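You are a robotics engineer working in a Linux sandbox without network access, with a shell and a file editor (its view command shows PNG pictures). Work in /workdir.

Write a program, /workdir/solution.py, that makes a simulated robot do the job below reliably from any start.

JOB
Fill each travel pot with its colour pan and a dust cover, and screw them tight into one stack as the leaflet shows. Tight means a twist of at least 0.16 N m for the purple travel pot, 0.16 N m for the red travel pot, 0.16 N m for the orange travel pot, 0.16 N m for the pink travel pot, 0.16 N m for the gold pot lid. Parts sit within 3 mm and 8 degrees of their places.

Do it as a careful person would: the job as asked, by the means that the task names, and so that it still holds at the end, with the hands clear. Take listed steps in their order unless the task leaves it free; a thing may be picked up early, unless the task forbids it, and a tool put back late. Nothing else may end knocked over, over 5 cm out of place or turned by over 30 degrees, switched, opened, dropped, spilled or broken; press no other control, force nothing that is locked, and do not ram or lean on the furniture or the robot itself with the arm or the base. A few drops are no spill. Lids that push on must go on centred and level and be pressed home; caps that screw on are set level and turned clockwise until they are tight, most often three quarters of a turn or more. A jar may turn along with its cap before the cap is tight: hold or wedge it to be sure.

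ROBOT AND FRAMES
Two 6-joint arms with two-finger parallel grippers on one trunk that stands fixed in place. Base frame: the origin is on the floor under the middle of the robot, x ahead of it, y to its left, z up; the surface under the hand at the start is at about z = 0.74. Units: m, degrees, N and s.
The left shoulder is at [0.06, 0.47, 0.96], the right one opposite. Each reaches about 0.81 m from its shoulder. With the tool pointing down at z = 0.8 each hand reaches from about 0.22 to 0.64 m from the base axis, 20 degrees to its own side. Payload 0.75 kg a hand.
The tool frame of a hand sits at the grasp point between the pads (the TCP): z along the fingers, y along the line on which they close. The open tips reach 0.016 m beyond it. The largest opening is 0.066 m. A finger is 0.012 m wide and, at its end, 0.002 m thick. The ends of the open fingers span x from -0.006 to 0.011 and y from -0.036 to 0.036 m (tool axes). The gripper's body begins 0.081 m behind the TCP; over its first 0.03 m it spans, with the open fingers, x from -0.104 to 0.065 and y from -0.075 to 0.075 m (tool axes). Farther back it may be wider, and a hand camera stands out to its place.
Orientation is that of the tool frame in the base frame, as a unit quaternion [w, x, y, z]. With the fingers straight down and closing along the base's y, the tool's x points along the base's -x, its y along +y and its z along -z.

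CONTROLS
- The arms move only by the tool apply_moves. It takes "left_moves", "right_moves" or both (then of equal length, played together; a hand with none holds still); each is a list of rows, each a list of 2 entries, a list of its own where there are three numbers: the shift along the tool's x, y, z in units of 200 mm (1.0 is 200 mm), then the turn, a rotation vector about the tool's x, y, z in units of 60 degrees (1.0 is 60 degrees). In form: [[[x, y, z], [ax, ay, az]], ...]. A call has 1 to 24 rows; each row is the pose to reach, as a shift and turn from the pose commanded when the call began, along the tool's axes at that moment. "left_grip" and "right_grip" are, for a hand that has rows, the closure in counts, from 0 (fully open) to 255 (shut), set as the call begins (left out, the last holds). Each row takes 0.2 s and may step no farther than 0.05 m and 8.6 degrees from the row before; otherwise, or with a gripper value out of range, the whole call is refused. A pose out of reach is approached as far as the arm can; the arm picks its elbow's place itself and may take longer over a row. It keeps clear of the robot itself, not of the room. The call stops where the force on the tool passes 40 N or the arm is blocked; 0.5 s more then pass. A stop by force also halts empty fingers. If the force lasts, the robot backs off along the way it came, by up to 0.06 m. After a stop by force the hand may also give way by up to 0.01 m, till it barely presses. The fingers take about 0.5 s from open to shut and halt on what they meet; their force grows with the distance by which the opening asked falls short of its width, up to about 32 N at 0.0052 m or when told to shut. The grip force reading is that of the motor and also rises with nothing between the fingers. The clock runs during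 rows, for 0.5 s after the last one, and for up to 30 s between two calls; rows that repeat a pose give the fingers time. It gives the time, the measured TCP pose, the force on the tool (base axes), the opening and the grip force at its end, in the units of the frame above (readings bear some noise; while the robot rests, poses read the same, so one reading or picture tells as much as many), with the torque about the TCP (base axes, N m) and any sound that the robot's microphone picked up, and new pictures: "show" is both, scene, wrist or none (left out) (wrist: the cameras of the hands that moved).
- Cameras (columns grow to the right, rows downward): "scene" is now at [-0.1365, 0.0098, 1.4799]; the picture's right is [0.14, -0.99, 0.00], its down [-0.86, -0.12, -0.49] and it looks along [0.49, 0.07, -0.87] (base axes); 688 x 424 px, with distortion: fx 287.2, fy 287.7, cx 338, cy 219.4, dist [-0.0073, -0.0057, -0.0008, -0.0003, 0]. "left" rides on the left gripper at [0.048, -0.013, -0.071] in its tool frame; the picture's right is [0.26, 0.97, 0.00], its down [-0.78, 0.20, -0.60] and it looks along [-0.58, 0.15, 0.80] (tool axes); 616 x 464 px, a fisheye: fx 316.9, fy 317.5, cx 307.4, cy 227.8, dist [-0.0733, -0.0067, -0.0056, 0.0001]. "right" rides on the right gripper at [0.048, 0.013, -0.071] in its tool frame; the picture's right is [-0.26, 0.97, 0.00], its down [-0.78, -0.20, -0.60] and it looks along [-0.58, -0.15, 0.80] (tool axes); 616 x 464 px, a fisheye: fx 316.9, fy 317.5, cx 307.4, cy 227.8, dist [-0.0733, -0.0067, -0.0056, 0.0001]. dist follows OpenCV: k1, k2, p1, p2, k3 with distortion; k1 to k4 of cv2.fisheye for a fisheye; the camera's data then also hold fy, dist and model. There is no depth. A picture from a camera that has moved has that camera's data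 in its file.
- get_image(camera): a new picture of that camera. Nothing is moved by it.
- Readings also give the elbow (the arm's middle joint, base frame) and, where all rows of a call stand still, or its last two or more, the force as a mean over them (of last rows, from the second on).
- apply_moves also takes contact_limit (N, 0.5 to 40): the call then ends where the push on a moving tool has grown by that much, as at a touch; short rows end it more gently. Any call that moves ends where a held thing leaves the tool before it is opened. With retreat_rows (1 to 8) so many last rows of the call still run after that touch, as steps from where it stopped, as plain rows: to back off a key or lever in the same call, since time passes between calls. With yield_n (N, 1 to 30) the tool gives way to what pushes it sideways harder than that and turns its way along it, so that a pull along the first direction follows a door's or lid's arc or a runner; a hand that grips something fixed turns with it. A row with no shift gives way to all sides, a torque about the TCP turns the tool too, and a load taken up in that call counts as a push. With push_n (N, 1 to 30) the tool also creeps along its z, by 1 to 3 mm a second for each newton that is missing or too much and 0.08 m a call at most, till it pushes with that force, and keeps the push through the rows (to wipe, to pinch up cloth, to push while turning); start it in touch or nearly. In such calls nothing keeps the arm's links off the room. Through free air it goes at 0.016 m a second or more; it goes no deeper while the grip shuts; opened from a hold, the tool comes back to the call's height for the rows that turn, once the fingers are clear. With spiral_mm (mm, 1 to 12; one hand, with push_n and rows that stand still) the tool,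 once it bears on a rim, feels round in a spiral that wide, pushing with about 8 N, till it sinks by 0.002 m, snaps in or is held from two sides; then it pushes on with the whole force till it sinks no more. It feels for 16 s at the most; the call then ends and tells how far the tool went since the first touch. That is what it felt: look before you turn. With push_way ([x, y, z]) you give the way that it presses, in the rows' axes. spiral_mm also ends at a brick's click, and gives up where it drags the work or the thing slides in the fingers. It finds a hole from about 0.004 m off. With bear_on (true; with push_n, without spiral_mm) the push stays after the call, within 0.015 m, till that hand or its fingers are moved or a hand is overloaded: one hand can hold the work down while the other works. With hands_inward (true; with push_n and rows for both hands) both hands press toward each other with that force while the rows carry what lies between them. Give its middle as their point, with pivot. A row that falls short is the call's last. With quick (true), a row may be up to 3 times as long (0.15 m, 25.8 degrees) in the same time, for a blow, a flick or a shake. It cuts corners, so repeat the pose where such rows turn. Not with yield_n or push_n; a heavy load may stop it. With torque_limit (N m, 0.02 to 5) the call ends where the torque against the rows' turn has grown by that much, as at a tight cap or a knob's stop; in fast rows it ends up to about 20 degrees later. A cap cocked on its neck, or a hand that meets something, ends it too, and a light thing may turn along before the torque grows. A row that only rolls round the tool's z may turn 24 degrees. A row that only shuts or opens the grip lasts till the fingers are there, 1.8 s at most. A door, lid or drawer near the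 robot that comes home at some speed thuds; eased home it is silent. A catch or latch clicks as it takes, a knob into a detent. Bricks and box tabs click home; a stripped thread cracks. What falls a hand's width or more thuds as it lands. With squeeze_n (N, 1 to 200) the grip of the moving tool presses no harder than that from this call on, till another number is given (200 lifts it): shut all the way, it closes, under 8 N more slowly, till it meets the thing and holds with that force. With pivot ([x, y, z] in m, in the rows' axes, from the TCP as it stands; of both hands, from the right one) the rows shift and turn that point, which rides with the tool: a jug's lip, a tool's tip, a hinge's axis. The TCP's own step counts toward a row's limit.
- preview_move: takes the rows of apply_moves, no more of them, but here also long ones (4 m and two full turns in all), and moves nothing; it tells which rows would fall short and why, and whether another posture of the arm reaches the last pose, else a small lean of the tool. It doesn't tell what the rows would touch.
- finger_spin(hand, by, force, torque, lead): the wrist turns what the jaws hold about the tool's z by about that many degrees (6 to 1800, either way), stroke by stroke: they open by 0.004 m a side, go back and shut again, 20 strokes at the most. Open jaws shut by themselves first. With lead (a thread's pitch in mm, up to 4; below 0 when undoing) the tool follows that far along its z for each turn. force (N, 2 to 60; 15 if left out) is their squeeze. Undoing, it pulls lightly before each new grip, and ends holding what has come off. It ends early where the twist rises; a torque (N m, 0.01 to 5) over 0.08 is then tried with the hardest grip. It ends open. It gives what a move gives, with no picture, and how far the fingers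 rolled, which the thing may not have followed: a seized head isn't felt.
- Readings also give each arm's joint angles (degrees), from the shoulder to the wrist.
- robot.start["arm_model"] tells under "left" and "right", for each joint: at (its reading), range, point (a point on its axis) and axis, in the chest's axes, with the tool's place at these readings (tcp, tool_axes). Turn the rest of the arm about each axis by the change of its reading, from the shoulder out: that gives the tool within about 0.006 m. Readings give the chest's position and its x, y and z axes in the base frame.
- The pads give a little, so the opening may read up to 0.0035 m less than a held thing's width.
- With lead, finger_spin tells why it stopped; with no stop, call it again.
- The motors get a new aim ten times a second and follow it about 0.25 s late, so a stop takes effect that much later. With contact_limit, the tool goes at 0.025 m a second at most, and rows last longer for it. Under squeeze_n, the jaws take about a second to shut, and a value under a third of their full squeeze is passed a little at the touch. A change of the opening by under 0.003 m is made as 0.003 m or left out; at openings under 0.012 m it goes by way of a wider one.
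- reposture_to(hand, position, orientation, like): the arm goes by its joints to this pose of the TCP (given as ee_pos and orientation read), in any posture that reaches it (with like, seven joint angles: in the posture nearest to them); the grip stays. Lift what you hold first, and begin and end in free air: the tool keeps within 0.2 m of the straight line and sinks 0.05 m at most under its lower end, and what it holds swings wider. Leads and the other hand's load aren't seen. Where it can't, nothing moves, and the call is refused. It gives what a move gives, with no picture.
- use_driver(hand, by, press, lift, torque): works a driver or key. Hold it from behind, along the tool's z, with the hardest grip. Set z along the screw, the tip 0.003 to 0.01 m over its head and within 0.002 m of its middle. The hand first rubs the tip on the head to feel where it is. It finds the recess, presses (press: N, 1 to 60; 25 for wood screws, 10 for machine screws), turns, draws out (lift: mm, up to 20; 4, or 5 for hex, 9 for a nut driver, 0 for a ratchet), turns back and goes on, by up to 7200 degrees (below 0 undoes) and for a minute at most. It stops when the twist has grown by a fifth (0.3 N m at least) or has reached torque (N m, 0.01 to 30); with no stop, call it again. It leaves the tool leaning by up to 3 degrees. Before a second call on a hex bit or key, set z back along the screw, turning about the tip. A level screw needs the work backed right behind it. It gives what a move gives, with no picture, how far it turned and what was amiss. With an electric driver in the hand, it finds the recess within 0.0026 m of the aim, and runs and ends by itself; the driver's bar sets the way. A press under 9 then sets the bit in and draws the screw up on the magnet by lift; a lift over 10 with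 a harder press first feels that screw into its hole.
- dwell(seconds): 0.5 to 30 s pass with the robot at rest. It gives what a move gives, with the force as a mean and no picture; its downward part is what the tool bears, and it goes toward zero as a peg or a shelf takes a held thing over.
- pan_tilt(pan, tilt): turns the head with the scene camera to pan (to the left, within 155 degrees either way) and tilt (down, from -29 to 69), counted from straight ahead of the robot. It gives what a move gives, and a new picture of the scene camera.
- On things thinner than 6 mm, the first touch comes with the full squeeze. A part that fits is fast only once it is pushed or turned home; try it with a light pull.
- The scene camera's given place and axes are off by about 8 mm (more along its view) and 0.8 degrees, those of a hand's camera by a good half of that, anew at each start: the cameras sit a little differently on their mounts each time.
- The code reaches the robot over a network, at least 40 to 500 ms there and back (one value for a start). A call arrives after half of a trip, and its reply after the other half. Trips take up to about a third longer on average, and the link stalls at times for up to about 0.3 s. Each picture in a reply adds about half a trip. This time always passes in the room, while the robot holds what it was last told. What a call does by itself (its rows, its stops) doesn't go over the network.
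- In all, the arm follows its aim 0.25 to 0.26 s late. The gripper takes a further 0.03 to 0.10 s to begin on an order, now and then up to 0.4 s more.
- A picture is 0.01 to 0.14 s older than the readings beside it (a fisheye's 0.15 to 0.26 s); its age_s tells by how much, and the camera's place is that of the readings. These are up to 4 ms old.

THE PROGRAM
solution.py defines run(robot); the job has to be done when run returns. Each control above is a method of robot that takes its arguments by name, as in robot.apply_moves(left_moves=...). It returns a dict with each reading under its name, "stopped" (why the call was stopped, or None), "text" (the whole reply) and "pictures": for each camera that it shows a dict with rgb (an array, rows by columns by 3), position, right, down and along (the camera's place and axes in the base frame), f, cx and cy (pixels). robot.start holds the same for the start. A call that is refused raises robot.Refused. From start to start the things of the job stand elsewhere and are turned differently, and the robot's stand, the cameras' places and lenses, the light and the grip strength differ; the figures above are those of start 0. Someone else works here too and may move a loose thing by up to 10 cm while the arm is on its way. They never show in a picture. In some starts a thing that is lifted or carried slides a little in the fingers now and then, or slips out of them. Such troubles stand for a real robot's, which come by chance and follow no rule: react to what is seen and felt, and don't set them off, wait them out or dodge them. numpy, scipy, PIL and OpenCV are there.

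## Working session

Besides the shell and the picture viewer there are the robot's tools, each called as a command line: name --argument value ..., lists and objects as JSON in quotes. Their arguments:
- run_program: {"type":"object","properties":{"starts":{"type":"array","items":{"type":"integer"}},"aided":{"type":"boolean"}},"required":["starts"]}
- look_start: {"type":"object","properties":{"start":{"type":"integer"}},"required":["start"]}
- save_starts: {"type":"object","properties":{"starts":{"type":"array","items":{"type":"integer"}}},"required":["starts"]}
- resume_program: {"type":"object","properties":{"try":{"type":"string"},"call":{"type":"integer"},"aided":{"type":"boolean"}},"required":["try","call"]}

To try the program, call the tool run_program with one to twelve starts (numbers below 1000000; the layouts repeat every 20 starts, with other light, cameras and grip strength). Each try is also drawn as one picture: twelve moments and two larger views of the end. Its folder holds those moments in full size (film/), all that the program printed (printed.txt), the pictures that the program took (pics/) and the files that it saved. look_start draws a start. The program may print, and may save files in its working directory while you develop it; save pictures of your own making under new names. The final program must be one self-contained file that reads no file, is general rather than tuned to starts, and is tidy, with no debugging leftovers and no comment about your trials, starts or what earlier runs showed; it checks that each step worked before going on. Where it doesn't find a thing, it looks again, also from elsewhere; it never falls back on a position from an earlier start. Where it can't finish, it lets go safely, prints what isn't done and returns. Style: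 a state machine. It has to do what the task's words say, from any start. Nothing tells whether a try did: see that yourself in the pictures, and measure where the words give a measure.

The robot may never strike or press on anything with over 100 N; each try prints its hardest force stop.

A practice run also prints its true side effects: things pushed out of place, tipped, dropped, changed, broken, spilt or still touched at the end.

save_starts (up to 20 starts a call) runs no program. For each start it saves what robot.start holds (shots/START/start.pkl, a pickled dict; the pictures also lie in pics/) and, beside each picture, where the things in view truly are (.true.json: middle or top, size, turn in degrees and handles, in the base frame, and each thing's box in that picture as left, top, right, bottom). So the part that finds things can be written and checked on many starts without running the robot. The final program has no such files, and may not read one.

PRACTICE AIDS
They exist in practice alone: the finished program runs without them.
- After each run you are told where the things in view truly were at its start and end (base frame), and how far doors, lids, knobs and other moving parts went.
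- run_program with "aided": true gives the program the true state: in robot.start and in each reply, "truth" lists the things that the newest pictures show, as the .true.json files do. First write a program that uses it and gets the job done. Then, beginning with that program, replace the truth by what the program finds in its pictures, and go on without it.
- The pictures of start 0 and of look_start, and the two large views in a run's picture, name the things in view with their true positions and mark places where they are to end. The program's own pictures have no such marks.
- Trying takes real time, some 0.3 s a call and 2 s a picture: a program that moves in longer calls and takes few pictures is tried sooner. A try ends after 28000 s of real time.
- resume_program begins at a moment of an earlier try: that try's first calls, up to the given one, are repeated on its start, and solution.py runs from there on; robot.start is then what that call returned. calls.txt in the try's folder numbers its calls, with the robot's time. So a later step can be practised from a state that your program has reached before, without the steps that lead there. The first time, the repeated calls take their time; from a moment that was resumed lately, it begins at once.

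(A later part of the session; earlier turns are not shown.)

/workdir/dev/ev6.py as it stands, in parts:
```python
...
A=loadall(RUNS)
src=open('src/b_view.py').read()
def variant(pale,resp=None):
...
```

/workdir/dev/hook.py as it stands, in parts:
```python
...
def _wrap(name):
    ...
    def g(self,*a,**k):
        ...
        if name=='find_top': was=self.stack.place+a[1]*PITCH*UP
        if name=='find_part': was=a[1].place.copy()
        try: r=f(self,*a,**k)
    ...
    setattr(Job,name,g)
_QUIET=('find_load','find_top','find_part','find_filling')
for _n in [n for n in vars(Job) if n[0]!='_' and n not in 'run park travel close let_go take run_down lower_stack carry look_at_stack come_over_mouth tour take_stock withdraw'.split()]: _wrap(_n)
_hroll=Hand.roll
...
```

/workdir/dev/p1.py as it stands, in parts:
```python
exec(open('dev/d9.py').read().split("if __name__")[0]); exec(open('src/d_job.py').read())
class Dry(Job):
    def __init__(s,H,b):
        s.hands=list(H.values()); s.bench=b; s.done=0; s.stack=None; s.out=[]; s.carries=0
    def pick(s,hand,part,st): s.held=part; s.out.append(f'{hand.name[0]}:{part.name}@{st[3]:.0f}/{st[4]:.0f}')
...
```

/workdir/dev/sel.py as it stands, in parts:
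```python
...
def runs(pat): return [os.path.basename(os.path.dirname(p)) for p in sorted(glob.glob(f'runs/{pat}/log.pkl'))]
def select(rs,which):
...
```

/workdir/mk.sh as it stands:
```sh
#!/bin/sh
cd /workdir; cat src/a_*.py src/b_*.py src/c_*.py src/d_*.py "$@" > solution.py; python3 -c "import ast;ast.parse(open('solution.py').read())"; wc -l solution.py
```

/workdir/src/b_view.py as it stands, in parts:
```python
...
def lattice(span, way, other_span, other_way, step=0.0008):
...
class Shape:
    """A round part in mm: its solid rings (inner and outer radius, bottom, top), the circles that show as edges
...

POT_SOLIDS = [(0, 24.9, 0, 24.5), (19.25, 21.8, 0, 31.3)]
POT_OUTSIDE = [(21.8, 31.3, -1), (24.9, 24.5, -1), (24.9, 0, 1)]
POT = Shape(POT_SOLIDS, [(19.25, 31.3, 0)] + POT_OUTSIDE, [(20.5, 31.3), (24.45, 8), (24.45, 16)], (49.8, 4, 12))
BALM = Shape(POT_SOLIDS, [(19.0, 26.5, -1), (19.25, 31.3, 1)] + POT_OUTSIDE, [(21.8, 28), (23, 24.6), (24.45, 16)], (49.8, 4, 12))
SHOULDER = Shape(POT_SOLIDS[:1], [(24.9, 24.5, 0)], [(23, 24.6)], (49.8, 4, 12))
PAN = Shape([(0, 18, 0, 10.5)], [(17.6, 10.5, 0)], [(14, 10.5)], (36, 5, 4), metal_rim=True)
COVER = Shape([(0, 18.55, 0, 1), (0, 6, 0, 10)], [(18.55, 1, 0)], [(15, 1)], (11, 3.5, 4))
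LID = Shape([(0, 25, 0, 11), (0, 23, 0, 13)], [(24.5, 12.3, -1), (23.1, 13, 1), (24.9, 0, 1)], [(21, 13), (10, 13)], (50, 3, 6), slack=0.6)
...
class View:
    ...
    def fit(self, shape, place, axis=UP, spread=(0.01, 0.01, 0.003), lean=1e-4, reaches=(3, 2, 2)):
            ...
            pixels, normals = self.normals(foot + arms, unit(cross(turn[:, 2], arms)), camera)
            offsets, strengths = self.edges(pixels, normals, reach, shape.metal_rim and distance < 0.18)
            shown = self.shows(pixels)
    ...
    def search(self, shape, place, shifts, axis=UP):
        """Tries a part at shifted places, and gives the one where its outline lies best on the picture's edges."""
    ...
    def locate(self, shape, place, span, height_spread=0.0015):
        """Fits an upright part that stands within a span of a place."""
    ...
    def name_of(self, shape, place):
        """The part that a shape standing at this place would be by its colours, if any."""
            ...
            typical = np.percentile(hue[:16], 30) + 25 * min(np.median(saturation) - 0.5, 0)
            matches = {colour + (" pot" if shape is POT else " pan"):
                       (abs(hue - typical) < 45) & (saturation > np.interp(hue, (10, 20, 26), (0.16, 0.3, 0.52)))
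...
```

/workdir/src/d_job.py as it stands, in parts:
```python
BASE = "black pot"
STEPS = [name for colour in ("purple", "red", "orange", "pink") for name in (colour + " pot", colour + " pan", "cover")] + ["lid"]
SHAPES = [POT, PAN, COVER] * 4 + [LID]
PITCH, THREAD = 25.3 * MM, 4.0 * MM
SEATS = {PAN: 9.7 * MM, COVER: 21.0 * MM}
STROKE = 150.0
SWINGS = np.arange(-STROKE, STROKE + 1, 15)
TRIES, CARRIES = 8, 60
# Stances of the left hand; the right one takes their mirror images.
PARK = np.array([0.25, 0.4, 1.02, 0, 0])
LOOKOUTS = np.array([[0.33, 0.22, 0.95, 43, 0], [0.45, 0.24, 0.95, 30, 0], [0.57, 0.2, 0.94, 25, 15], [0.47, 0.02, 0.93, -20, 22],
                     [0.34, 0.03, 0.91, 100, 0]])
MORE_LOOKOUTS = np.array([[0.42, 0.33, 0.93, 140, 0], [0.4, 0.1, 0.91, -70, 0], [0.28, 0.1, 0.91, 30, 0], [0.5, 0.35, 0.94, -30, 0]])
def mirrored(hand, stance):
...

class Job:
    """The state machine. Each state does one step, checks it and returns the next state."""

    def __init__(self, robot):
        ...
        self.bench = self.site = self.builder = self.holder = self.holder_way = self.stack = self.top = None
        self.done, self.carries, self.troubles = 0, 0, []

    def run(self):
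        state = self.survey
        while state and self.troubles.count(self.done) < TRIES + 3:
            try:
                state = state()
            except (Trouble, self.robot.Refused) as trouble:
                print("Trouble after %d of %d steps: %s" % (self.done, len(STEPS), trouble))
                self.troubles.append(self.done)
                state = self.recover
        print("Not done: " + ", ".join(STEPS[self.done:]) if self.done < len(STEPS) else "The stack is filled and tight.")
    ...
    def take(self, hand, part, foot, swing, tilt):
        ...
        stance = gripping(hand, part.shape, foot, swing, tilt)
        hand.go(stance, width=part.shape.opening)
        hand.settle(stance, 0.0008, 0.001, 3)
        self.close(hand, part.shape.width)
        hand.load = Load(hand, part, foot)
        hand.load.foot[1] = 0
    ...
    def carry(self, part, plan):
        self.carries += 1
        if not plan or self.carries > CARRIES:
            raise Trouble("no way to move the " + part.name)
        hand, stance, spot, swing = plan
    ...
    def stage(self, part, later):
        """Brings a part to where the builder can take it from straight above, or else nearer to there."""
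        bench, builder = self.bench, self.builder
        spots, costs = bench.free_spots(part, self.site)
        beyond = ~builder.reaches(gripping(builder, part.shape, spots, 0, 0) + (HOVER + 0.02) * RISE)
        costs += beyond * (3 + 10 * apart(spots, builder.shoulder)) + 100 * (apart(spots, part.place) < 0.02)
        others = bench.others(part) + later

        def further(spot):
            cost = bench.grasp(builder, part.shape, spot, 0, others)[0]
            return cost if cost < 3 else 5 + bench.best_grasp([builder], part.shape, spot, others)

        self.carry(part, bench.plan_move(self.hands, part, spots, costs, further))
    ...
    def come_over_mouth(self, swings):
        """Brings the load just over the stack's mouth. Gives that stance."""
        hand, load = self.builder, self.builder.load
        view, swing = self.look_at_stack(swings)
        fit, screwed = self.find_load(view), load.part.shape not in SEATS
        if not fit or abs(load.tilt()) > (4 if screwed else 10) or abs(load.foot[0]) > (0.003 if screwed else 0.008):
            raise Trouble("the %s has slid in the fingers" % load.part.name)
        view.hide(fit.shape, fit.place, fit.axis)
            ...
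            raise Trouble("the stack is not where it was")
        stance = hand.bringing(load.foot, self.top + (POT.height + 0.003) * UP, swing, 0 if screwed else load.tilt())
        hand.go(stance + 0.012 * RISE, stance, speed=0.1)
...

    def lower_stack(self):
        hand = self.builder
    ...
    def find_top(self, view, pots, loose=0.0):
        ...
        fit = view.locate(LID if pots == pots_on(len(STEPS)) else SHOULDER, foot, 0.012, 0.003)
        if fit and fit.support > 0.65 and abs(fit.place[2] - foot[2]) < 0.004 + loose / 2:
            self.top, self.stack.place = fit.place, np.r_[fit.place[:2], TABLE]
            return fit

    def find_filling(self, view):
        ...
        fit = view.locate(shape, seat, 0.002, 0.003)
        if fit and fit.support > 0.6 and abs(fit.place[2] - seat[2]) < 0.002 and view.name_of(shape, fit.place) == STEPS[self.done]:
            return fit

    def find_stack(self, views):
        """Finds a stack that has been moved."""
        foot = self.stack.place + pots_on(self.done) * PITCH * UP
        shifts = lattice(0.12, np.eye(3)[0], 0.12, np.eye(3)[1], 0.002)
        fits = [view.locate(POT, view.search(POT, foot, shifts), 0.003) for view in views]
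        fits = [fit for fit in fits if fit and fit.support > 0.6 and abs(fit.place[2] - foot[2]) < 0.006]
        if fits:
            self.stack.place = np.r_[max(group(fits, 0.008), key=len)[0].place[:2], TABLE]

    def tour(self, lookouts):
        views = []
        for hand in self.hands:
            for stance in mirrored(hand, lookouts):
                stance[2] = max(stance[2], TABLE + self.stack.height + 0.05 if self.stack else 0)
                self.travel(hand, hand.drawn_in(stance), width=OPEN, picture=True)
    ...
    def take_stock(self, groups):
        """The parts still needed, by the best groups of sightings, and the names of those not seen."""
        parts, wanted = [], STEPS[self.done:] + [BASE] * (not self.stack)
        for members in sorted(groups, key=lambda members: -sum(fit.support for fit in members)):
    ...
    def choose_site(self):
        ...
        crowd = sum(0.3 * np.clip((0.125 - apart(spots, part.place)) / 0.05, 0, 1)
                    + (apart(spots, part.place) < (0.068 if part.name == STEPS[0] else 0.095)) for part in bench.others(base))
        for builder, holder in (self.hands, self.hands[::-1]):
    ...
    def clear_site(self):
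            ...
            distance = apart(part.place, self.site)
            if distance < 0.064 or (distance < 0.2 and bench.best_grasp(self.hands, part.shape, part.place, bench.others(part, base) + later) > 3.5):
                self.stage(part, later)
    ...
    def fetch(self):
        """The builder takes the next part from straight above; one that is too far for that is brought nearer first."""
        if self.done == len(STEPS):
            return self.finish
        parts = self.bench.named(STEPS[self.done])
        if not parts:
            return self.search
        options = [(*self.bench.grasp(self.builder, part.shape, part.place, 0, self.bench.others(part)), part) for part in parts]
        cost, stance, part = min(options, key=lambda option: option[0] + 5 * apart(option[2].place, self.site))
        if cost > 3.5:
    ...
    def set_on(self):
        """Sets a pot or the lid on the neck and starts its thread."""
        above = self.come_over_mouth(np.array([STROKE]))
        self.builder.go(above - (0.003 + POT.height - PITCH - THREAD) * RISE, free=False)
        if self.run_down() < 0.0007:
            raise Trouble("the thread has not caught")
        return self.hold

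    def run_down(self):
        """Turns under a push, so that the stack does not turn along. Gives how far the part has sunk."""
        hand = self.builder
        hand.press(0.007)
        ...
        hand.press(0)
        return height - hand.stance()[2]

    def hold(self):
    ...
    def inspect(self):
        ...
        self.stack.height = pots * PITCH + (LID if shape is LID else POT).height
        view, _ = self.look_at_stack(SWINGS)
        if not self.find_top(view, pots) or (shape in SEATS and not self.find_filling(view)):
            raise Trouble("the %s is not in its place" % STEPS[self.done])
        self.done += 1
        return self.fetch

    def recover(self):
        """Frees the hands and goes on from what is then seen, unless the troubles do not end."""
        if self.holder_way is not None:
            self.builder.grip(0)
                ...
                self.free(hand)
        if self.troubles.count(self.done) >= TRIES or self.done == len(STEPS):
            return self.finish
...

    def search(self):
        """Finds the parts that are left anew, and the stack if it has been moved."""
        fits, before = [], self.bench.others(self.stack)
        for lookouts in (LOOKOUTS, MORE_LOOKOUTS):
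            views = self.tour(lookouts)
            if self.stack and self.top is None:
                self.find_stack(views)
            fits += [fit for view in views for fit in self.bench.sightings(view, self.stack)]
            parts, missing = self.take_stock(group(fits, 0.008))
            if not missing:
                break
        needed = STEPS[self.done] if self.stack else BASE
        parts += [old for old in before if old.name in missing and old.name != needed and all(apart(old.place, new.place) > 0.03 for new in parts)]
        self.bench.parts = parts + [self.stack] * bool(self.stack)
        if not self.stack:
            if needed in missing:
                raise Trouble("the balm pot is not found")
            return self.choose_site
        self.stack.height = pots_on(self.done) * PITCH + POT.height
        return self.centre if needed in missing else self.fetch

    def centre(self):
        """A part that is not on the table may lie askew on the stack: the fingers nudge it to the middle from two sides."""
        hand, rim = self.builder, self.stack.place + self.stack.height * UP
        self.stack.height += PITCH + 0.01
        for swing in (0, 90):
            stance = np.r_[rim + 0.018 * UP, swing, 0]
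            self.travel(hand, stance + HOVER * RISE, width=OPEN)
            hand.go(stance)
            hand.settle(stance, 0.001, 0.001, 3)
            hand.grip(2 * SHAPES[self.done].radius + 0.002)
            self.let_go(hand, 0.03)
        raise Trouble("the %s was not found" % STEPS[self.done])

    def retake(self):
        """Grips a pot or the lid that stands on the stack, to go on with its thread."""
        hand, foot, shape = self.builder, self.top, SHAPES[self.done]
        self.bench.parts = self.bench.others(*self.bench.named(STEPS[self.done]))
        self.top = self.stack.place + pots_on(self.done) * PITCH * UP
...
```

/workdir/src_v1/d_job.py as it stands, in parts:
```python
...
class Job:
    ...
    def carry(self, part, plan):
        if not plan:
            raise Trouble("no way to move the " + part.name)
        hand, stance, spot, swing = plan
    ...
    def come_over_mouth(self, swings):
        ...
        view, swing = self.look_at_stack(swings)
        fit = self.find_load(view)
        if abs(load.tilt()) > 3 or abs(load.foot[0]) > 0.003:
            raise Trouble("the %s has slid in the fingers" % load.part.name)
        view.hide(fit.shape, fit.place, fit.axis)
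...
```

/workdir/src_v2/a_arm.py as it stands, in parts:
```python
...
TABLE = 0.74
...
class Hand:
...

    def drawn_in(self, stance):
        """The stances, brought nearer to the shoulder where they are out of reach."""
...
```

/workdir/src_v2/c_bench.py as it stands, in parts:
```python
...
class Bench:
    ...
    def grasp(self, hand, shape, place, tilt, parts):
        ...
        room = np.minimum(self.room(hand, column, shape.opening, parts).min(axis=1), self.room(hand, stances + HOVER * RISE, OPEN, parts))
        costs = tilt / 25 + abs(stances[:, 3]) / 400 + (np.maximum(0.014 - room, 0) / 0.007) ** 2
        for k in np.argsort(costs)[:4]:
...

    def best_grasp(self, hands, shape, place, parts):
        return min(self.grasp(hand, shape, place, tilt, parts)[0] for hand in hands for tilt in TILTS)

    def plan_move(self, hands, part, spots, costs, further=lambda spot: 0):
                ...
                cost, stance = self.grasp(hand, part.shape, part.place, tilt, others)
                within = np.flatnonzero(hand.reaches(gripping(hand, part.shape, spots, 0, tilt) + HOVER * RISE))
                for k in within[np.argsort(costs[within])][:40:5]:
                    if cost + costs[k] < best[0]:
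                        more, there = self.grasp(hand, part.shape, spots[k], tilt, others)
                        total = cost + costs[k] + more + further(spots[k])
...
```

```bash
cd /workdir && python3 - <<'E'
def sub(p,pairs):
    s=open(p).read()
    for a,b in pairs:
        assert s.count(a)==1,(p,a,s.count(a))
        s=s.replace(a,b)
    open(p,'w').write(s)
sub('src/a_arm.py',[('''    def drawn_in(self, stance):''','''    def strain(self, stance):
        """A cost for a nearly straight arm, which places the hand poorly."""
        return (np.maximum(np.linalg.norm(self.stretch(stance), axis=-1) - 0.555, 0) / 0.0125) ** 2

    def drawn_in(self, stance):''')])
sub('src/b_view.py',[("shape.metal_rim and distance < 0.18","shape.metal_rim"),
('''POT_SOLIDS = [(0, 24.9, 0, 24.5), (19.25, 21.8, 0, 31.3)]
POT_OUTSIDE = [(21.8, 31.3, -1), (24.9, 24.5, -1), (24.9, 0, 1)]
POT = Shape(POT_SOLIDS, [(19.25, 31.3, 0)] + POT_OUTSIDE, [(20.5, 31.3), (24.45, 8), (24.45, 16)], (49.8, 4, 12))
BALM = Shape(POT_SOLIDS, [(19.0, 26.5, -1), (19.25, 31.3, 1)] + POT_OUTSIDE, [(21.8, 28), (23, 24.6), (24.45, 16)], (49.8, 4, 12))
SHOULDER = Shape(POT_SOLIDS[:1], [(24.9, 24.5, 0)], [(23, 24.6)], (49.8, 4, 12))
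''','''def pot(inside=((19.25, 31.3, 0),), paint=((20.5, 31.3), (24.45, 8), (24.45, 16)), below=0.0):
    """The shape of a pot, on top of so many mm of other pots."""
    edges = [*inside, (21.8, 31.3, -1), (24.9, 24.5, -1), (24.9, 0, 1)]
    return Shape([(0, 24.9, 0, below + 24.5), (19.25, 21.8, 0, below + 31.3)], [(r, below + z, side) for r, z, side in edges],
                 [(r, below + z) for r, z in paint], (49.8, below + 4, 12))


POT = pot()
BALM = pot([(19.0, 26.5, -1), (19.25, 31.3, 1)], [(21.8, 28), (23, 24.6), (24.45, 16)])
SHOULDER = Shape([(0, 24.9, 0, 24.5)], [(24.9, 24.5, 0)], [(23, 24.6)], (49.8, 4, 12))
'''),
('''(" pot" if shape is POT else " pan")''','''(" pan" if shape is PAN else " pot")''')])
sub('src/c_bench.py',[('''abs(stances[:, 3]) / 400 + (np''','''abs(stances[:, 3]) / 400 + hand.strain(stances) + (np'''),
('''    def best_grasp(self, hands, shape, place, parts):
        return min(self.grasp(hand, shape, place, tilt, parts)[0] for hand in hands for tilt in TILTS)
''','''    def best_grasp(self, hands, shape, place, parts, tilts=TILTS):
        return min((self.grasp(hand, shape, place, tilt, parts) for hand in hands for tilt in tilts), key=lambda option: option[0])
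'''),
('''                within = np.flatnonzero(hand.reaches(gripping(hand, part.shape, spots, 0, tilt) + HOVER * RISE))
                for k in within[np.argsort(costs[within])][:40:5]:
                    if cost + costs[k] < best[0]:
''','''                least = cost + costs + hand.strain(gripping(hand, part.shape, spots, 0, tilt))
                for k in np.argsort(least)[:40:5]:
                    if least[k] < best[0]:
''')])
sub('src/d_job.py',[
("PITCH, THREAD = 25.3 * MM","PITCH, THREAD = 25.25 * MM"),
('''class Job:
''','''def final_tilts(shape):
    """The tilts of the grip by which a part may go onto the stack."""
    return TILTS[:3] if shape in SEATS else TILTS[:1]


class Job:
'''),
("        self.done, self.carries, self.troubles = 0, 0, []\n","        self.done, self.caught, self.carries, self.troubles = 0, False, 0, []\n"),
('''        hand.go(stance, width=part.shape.opening)
        hand.settle(stance, 0.0008, 0.001, 3)
        self.close(hand, part.shape.width)
''','''        for _ in range(3):
            hand.go(stance, width=part.shape.opening)
            hand.settle(stance, 0.0008, 0.001, 3)
            self.close(hand, part.shape.width)
            if abs(hand.stance()[2] - stance[2]) < 0.0025:
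                break
'''),
('''        beyond = ~builder.reaches(gripping(builder, part.shape, spots, 0, 0) + (HOVER + 0.02) * RISE)
        costs += beyond * (3 + 10 * apart(spots, builder.shoulder)) + 100 * (apart(spots, part.place) < 0.02)
        others = bench.others(part) + later

        def further(spot):
            cost = bench.grasp(builder, part.shape, spot, 0, others)[0]
            return cost if cost < 3 else 5 + bench.best_grasp([builder], part.shape, spot, others)
''','''        strain = builder.strain(gripping(builder, part.shape, spots, 0, final_tilts(part.shape)[-1] / 2))
        costs += np.minimum(strain, 3 + 10 * apart(spots, builder.shoulder)) + 100 * (apart(spots, part.place) < 0.02)
        others = bench.others(part) + later

        def further(spot):
            cost = bench.best_grasp([builder], part.shape, spot, others, final_tilts(part.shape))[0]
            return cost if cost < 3 else 5 + bench.best_grasp([builder], part.shape, spot, others)[0]
'''),
('''Brings a part to where the builder can take it from straight above, or else nearer to there.''','''Brings a part to where the builder can take it for the stack, or else nearer to there.'''),
('''        fit, screwed = self.find_load(view), load.part.shape not in SEATS
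        if not fit or abs(load.tilt()) > (4 if screwed else 10) or abs(load.foot[0]) > (0.003 if screwed else 0.008):
''','''        fit = self.find_load(view)
        if not fit or abs(load.tilt()) > final_tilts(load.part.shape)[-1] + 10:
'''),
('''swing, 0 if screwed else load.tilt())''','''swing, load.tilt() * (abs(load.tilt()) > 1.5))'''),
('''        """Brings the load just over the stack's mouth. Gives that stance."""''','''        """Brings the load level over the stack's mouth. Gives that stance."""'''),
('''            self.top, self.stack.place = fit.place, np.r_[fit.place[:2], TABLE]
''','''            self.top, self.stack.place = np.r_[fit.place[:2], (fit.place[2] + foot[2]) / 2], np.r_[fit.place[:2], TABLE]
'''),
('''abs(fit.place[2] - foot[2]) < 0.004 + loose / 2''','''abs(fit.place[2] - foot[2]) < 0.005 + loose / 2'''),
('''abs(fit.place[2] - seat[2]) < 0.002 and''','''abs(fit.place[2] - seat[2]) < 0.004 and'''),
('''        foot = self.stack.place + pots_on(self.done) * PITCH * UP
        shifts = lattice(0.12, np.eye(3)[0], 0.12, np.eye(3)[1], 0.002)
        fits = [view.locate(POT, view.search(POT, foot, shifts), 0.003) for view in views]
        fits = [fit for fit in fits if fit and fit.support > 0.6 and abs(fit.place[2] - foot[2]) < 0.006]
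        if fits:
            self.stack.place = np.r_[max(group(fits, 0.008), key=len)[0].place[:2], TABLE]
''','''        stack, name = self.stack, STEPS[3 * pots_on(self.done) - 3] if self.done else BASE
        shifts = lattice(0.12, np.eye(3)[0], 0.12, np.eye(3)[1], 0.002)
        fits = [view.locate(stack.shape, view.search(stack.shape, stack.place, shifts), 0.003, 0.003) for view in views]
        fits = [fit for fit in fits if fit and fit.support > 0.6 and abs(fit.place[2] - TABLE) < 0.006
                and fit.view.name_of(stack.shape, fit.place) == name]
        if fits:
            stack.place = np.r_[max(group(fits, 0.008), key=len)[0].place[:2], TABLE]
'''),
('''        views = []
        for hand in self.hands:
            for stance in mirrored(hand, lookouts):
''','''        """Pictures from the lookouts, which are turned a little otherwise after each trouble."""
        views = []
        for hand in self.hands:
            for stance in mirrored(hand, lookouts - [0, 0, 0, 25 * abs(np.sin(len(self.troubles))), 0]):
'''),
('''bench.others(part, base) + later) > 3.5):''','''bench.others(part, base) + later)[0] > 3.5):'''),
('''(0.068 if part.name == STEPS[0] else 0.095))''','''(0.068 if part.name == STEPS[self.done] else 0.095))'''),
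('''The builder takes the next part from straight above; one that is too far for that is brought nearer first.''','''The builder takes the next part; one that is too far for a steep grip is brought nearer first.'''),
('''        options = [(*self.bench.grasp(self.builder, part.shape, part.place, 0, self.bench.others(part)), part) for part in parts]
''','''        options = [(*self.bench.best_grasp([self.builder], part.shape, part.place, self.bench.others(part), final_tilts(part.shape)), part)
                   for part in parts]
'''),
('''        """Sets a pot or the lid on the neck and starts its thread."""
        above = self.come_over_mouth(np.array([STROKE]))
        self.builder.go(above - (0.003 + POT.height - PITCH - THREAD) * RISE, free=False)
        if self.run_down() < 0.0007:
            raise Trouble("the thread has not caught")
        return self.hold

    def run_down(self):
        """Turns under a push, so that the stack does not turn along. Gives how far the part has sunk."""
''','''        """Sets a pot or the lid on the neck. One that may lie askew in the fingers is gripped afresh there."""
        hand, load = self.builder, self.builder.load
        above = self.come_over_mouth(np.array([STROKE]))
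        hand.go(above - (0.003 + POT.height - PITCH - THREAD) * RISE, free=False)
        if load.part.shape is LID or above[4] or abs(load.foot[0]) > 0.002:
            hand.grip(OPEN)
            self.take(hand, load.part, self.top + (PITCH + THREAD) * UP, STROKE, 0)
        return self.run_down

    def run_down(self):
        """Starts the thread under a push, so that the stack does not turn along. The part has to sink."""
'''),
('''        return height - hand.stance()[2]
''','''        self.caught |= height - hand.stance()[2] > 0.0007
        if not self.caught:
            raise Trouble("the thread has not caught")
        return self.hold
'''),
('''        self.done += 1
        return self.fetch
''','''        self.done, self.caught, self.stack.shape = self.done + 1, False, pot(below=pots * PITCH / MM)
        return self.fetch
'''),
('''        view, _ = self.look_at_stack(SWINGS)
        if shape not in SEATS and self.find_top(view, pots, THREAD):
            return self.retake
        if not self.find_top(view, pots_on(self.done)):
            self.top = None
        elif shape in SEATS and self.find_filling(view):
            self.done += 1
        return self.search
''','''        view, swing = self.look_at_stack(SWINGS)
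        neck = self.stack.place
        if shape not in SEATS and self.find_top(view, pots, THREAD):
            if not self.caught:
                self.stack.place = neck
                self.nudge()
            return self.retake
        stray = shape in SEATS and self.find_stray(view)
        if stray:
            part = Part(STEPS[self.done], shape, self.stack.place)
            self.bench.parts.append(part)
            self.travel(self.builder, gripping(self.builder, shape, stray.place, swing, 0) + 0.025 * RISE)
            self.take(self.builder, part, stray.place, swing, 0)
            return self.fill
        if not self.find_top(view, pots_on(self.done)):
            self.top = None
        elif shape in SEATS and self.find_filling(view):
            self.done += 1
        return self.search
'''),
('''    def find_stack(self, views):''','''    def find_stray(self, view):
        """Finds the pan or cover of this step, if it lies flat on the top pot's rim."""
        shape, rim = SHAPES[self.done], self.stack.place + self.stack.shape.height * UP
        fit = view.locate(shape, rim, 0.024, 0.003)
        if fit and fit.support > 0.75 and abs(fit.place[2] - rim[2]) < 0.004 and view.name_of(shape, fit.place) == STEPS[self.done]:
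            return fit

    def find_stack(self, views):'''),
('''        self.stack.height = pots_on(self.done) * PITCH + POT.height
        return self.centre if needed in missing else self.fetch

    def centre(self):
        """A part that is not on the table may lie askew on the stack: the fingers nudge it to the middle from two sides."""
        hand, rim = self.builder, self.stack.place + self.stack.height * UP
        self.stack.height += PITCH + 0.01
        for swing in (0, 90):
            stance = np.r_[rim + 0.018 * UP, swing, 0]
            self.travel(hand, stance + HOVER * RISE, width=OPEN)
            hand.go(stance)
            hand.settle(stance, 0.001, 0.001, 3)
            hand.grip(2 * SHAPES[self.done].radius + 0.002)
            self.let_go(hand, 0.03)
        raise Trouble("the %s was not found" % STEPS[self.done])
''','''        if needed in missing:
            self.nudge()
            raise Trouble("the %s is not on the table" % needed)
        self.stack.height = self.stack.shape.height
        return self.fetch if apart(self.stack.place, self.site) < 0.02 else self.choose_site
'''),
('''    def lower_stack(self):''','''    def nudge(self):
        """Moves a part that may lie askew on the stack to the middle, from two sides."""
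        hand = self.builder
        for swing in (0, 90):
            stance = np.r_[self.stack.place + (self.stack.shape.height + 0.018) * UP, swing, 0]
            self.travel(hand, stance + HOVER * RISE, width=OPEN)
            hand.go(stance)
            hand.settle(stance, 0.001, 0.001, 3)
            hand.grip(SHAPES[self.done].width + 0.001)
            self.let_go(hand, OPEN)

    def lower_stack(self):'''),
('''        hand, foot, shape = self.builder, self.top, SHAPES[self.done]
''','''        hand, shape = self.builder, SHAPES[self.done]
        foot = np.r_[self.stack.place[:2], self.top[2]]
'''),
('''        self.run_down()
        return self.hold

    def finish''','''        return self.run_down

    def finish'''),
])
E
sed -i "s/'run park travel close let_go take run_down lower_stack/'run park travel close let_go take lower_stack/; s/_QUIET=('find_load','find_top','find_part','find_filling')/_QUIET=('find_load','find_top','find_part','find_filling','find_stray')/; s/if name=='find_part': was=a\[1\].place.copy()/if name=='find_part': was=a[1].place.copy()\n        if name=='find_stray': was=self.stack.place+self.stack.shape.height*UP/" dev/hook.py
time python3 dev/p1.py 0 1 2 3 5 6 7 8 9 2>&1 | tail -20
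```

```text
0 right [ 0.45 -0.13] 8 2s r:cover@0/0->[ 0.54 -0.19] r:black pot@0/8->[ 0.45 -0.13] l:purple pot@0/0->[0.28 0.01] H0.825 l:red pot@0/0->[0.28 0.04] H0.825 l:red pan@0/21->[0.28 0.01] l:orange pot@0/0->[0.28 0.04] H0.825 l:pink pot@0/15->[0.29 0.03] H0.825 l:cover@0/0->[0.28 0.03] H0.85
1 right [ 0.34 -0.14] 6 2s r:black pot@0/0->[ 0.34 -0.14] H0.82 l:purple pan@0/39->[ 0.42 -0.02] H0.82 r:orange pot@0/27->[ 0.56 -0.23] H0.82 r:cover@0/33->[ 0.51 -0.15] l:pink pot@0/0->[0.35 0.  ] H0.825 r:cover@0/39->[ 0.51 -0.14] H0.85
2 left [0.33 0.2 ] 10 3s l:pink pot@0/0->[0.35 0.01] r:black pot@-40/27->[0.37 0.1 ] l:black pot@10/0->[0.33 0.2 ] l:purple pot@0/21->[0.37 0.1 ] H0.825 H0.825 r:cover@0/21->[0.44 0.03] l:orange pot@0/8->[0.54 0.19] H0.82 r:orange pan@0/0->[ 0.31 -0.06] r:cover@0/33->[0.46 0.05] H0.825 r:pink pan@0/8->[0.37 0.02] r:cover@-120/8->[ 0.33 -0.02] H0.85
3 right [ 0.45 -0.09] 4 2s r:black pot@0/0->[ 0.45 -0.09] H0.84 r:red pot@0/39->[ 0.57 -0.25] H0.84 l:orange pot@0/21->[ 0.33 -0.1 ] H0.84 H0.825 l:lid@0/27->[0.35 0.  ] H0.85
5 right [ 0.45 -0.09] 6 2s l:pink pot@10/39->[ 0.34 -0.16] r:black pot@0/15->[ 0.45 -0.09] r:purple pot@0/15->[ 0.42 -0.34] H0.825 l:red pot@0/15->[ 0.34 -0.07] H0.825 H0.82 H0.825 r:cover@0/33->[ 0.55 -0.22] l:lid@0/0->[0.35 0.  ] H0.85
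6 left [0.37 0.06] 7 2s l:black pot@0/0->[0.37 0.06] H0.82 r:purple pan@0/0->[ 0.29 -0.03] H0.82 H0.82 l:orange pan@0/33->[0.51 0.14] r:cover@0/0->[ 0.29 -0.03] H0.825 r:pink pan@0/0->[ 0.29 -0.04] r:cover@0/0->[ 0.29 -0.02] r:lid@0/27->[ 0.3  -0.02] H0.85
7 right [ 0.42 -0.08] 8 2s r:cover@0/0->[ 0.32 -0.22] r:black pot@0/0->[ 0.42 -0.08] l:purple pot@0/0->[0.31 0.01] H0.825 l:red pot@0/8->[ 0.31 -0.04] H0.825 l:orange pot@0/33->[ 0.31 -0.02] H0.825 l:pink pot@0/0->[0.3 0. ] H0.825 r:pink pan@0/27->[ 0.52 -0.16] l:lid@0/15->[0.35 0.  ] H0.85
8 right [ 0.39 -0.15] 6 1s r:purple pan@0/0->[ 0.49 -0.2 ] r:black pot@0/0->[ 0.39 -0.15] H0.825 l:red pot@0/21->[ 0.41 -0.04] H0.825 l:orange pot@0/0->[0.36 0.  ] H0.825 r:pink pot@0/33->[ 0.52 -0.16] H0.825 l:lid@0/0->[0.3  0.03] H0.85
9 right [ 0.38 -0.17] 12 5s r:red pan@0/0->[ 0.38 -0.27] r:black pot@-10/39->[ 0.54 -0.2 ] r:black pot@0/0->[ 0.38 -0.17] l:purple pot@-20/33->[ 0.47 -0.05] r:purple pot@0/8->[ 0.5 -0.2] H0.83 r:purple pan@0/39->[ 0.6  -0.33] r:red pot@0/15->[ 0.53 -0.18] H0.83 r:cover@0/33->[ 0.54 -0.2 ] H0.83 r:cover@0/39->[ 0.49 -0.12] l:pink pot@0/8->[ 0.38 -0.02] H0.83 l:cover@-10/45->[ 0.46 -0.09] l:lid@0/33->[ 0.4  -0.06] H0.85
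real	0m26.789s
user	0m26.580s
sys	0m0.532s
```

```bash
cd /workdir && cat > dev/ed.py <<'E'
def sub(p,pairs):
    s=open(p).read()
    for a,b in pairs:
        assert s.count(a)==1,(p,a,s.count(a))
        s=s.replace(a,b)
    open(p,'w').write(s)
def cut(p,a,b,new):
    s=open(p).read(); i=s.index(a); j=s.index(b,i); open(p,'w').write(s[:i]+new+s[j:])
E
python3 - <<'E'
exec(open('dev/ed.py').read())
p='src/d_job.py'
sub(p,[("TRIES, CARRIES = 8, 60\n","PATIENCE = 50\n"),
("self.done, self.caught, self.carries, self.troubles = 0, False, 0, []","self.done, self.caught, self.troubles, self.states = 0, False, 0, [0] * (len(STEPS) + 1)"),
('''        while state and self.troubles.count(self.done) < TRIES + 3:
            try:
                state = state()
''','''        while state and self.states[self.done] < PATIENCE + 5:
            self.states[self.done] += 1
            try:
                if self.states[self.done] == PATIENCE:
                    raise Trouble("too many tries")
                state = state()
'''),
("                self.troubles.append(self.done)\n","                self.troubles += 1\n"),
('''        self.carries += 1
        if not plan or self.carries > CARRIES:
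''','''        if not plan:
'''),
("abs(np.sin(len(self.troubles)))","abs(np.sin(self.troubles))"),
("if self.troubles.count(self.done) >= TRIES or self.done","if self.states[self.done] >= PATIENCE or self.done"),
("unless the troubles do not end","unless this step has taken too many tries"),
('''        stack, name = self.stack, STEPS[3 * pots_on(self.done) - 3] if self.done else BASE
''','''        stack, name = self.stack, ([BASE] + STEPS[::3])[pots_on(self.done + self.caught)]
'''),
('''            stack.place = np.r_[max(group(fits, 0.008), key=len)[0].place[:2], TABLE]
''','''            stack.place = np.r_[max(group(fits, 0.008), key=len)[0].place[:2], TABLE]
        return bool(fits)
'''),
("parts, wanted = [], STEPS[self.done:] + [BASE]","parts, wanted = [], STEPS[self.done + self.caught:] + [BASE]"),
('''            return self.finish
        parts = self.bench.named''','''            return self.finish
        if self.caught:
            return self.review
        parts = self.bench.named'''),
('''            raise Trouble("the thread has not caught")
''','''            raise Trouble("the thread has not caught")
        self.stack.shape = pot(below=pots_on(self.done + 1) * PITCH / MM)
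'''),
("        self.done, self.caught, self.stack.shape = self.done + 1, False, pot(below=pots * PITCH / MM)\n","        self.done, self.caught = self.done + 1, False\n"),
('''            self.take(self.builder, part, stray.place, swing, 0)
''','''            self.take(self.builder, part, stray.place, swing, 0)
            self.builder.go(self.builder.stance() + 0.02 * RISE)
'''),
])
cut(p,'    def search(self):','    def retake(self):','''    def search(self):
        """Finds the parts that are left anew, and the stack if it has been moved."""
        fits, before, lost = [], self.bench.others(self.stack), self.stack and self.top is None
        for lookouts in (LOOKOUTS, MORE_LOOKOUTS):
            views = self.tour(lookouts)
            lost = lost and not self.find_stack(views)
            fits += [fit for view in views for fit in self.bench.sightings(view, self.stack)]
            parts, missing = self.take_stock(group(fits, 0.008))
            if not missing and not lost:
                break
        needed = STEPS[self.done] if self.stack else BASE
        parts += [old for old in before if old.name in missing and old.name != needed and all(apart(old.place, new.place) > 0.03 for new in parts)]
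        self.bench.parts = parts + [self.stack] * bool(self.stack)
        if needed in missing and self.stack:
            self.nudge()
        if needed in missing or lost:
            raise Trouble("the %s is not found" % ("stack" if lost else needed))
        if not self.stack:
            return self.choose_site
        self.stack.height = self.stack.shape.height
        return self.fetch if apart(self.stack.place, self.site) < 0.02 else self.choose_site

''')
E
sed -i 's/s.carries=0/s.caught=False/' dev/p1.py; python3 dev/p1.py 0 | tail -3
cat > dev/e4.py <<'E'
exec(open('dev/sel.py').read())
rng=np.random.default_rng(0)
for r in runs('023_*'):
    D=pickle.load(open(f'runs/{r}/log.pkl','rb'))['log']; ks=[k for k,v in enumerate(D) if v['tag']=='search' and v['stack'] is not None]
    st=[k for k in ks if k-1 not in ks]; dn={D[k]['done']:k for k in st[::-1]}; del D
    for done,k0 in dn.items():
        V=list(select([r],set(range(k0,k0+10))))
        j=Job.__new__(Job); j.done=done; j.caught=False; true=V[0].log['stack']
        out=[]
        for _ in range(2):
            a=rng.uniform(0,6.3); j.stack=Part(BASE,pot(below=pots_on(done)*25.25) if done else BALM,true+0.095*np.array([np.cos(a),np.sin(a),0]))
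            t=time.time(); ok=j.find_stack(V); out.append((ok,(1000*(j.stack.place-true))[:2].round(1).tolist(),round(time.time()-t,1)))
        print(r,done,out)
E
python3 dev/e4.py
```

```text
0 right [ 0.45 -0.13] 8 2s r:cover@0/0->[ 0.54 -0.19] r:black pot@0/8->[ 0.45 -0.13] l:purple pot@0/0->[0.28 0.01] H0.825 l:red pot@0/0->[0.28 0.04] H0.825 l:red pan@0/21->[0.28 0.01] l:orange pot@0/0->[0.28 0.04] H0.825 l:pink pot@0/15->[0.29 0.03] H0.825 l:cover@0/0->[0.28 0.03] H0.85
023_start10 12 [(True, [0.6, 1.7], 1.1), (True, [0.6, 1.7], 1.0)]
023_start10 11 [(True, [0.2, 2.2], 0.9), (True, [0.2, 2.2], 0.9)]
023_start10 10 [(True, [0.3, 1.7], 1.0), (True, [0.4, 1.7], 1.0)]
023_start11 10 [(True, [0.3, -0.6], 1.0), (True, [0.3, -0.6], 0.9)]
023_start13 12 [(True, [-0.5, 0.0], 1.0), (True, [-0.5, 0.0], 1.0)]
023_start13 11 [(True, [-0.0, -0.2], 1.0), (True, [-0.0, -0.2], 1.0)]
023_start13 9 [(True, [-0.0, -0.8], 1.0), (True, [-0.0, -0.8], 1.0)]
023_start13 5 [(True, [-1.6, -0.8], 1.0), (True, [-1.6, -0.9], 1.0)]
023_start14 12 [(True, [-0.4, -1.6], 1.1), (True, [-0.2, -1.2], 1.1)]
023_start15 10 [(True, [-0.8, 0.3], 1.0), (True, [-0.8, 0.3], 1.0)]
023_start15 5 [(True, [-0.1, 0.5], 1.1), (True, [-0.1, 0.5], 1.1)]
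023_start6 12 [(True, [-0.5, 1.2], 1.0), (True, [-0.5, 1.2], 1.1)]
023_start8 10 [(True, [-0.6, 0.7], 1.0), (True, [-0.6, 0.7], 1.0)]
023_start8 0 [(True, [-1.2, -1.6], 0.9), (True, [-1.2, -1.6], 0.9)]
```

```bash
cd /workdir && sed -i 's/if needed in missing and self.stack:/if needed in missing and self.stack and not lost:/' src/d_job.py && ./mk.sh dev/hook.py && python3 -m pyflakes solution.py 2>/dev/null | head
```

```text
1441 solution.py
```

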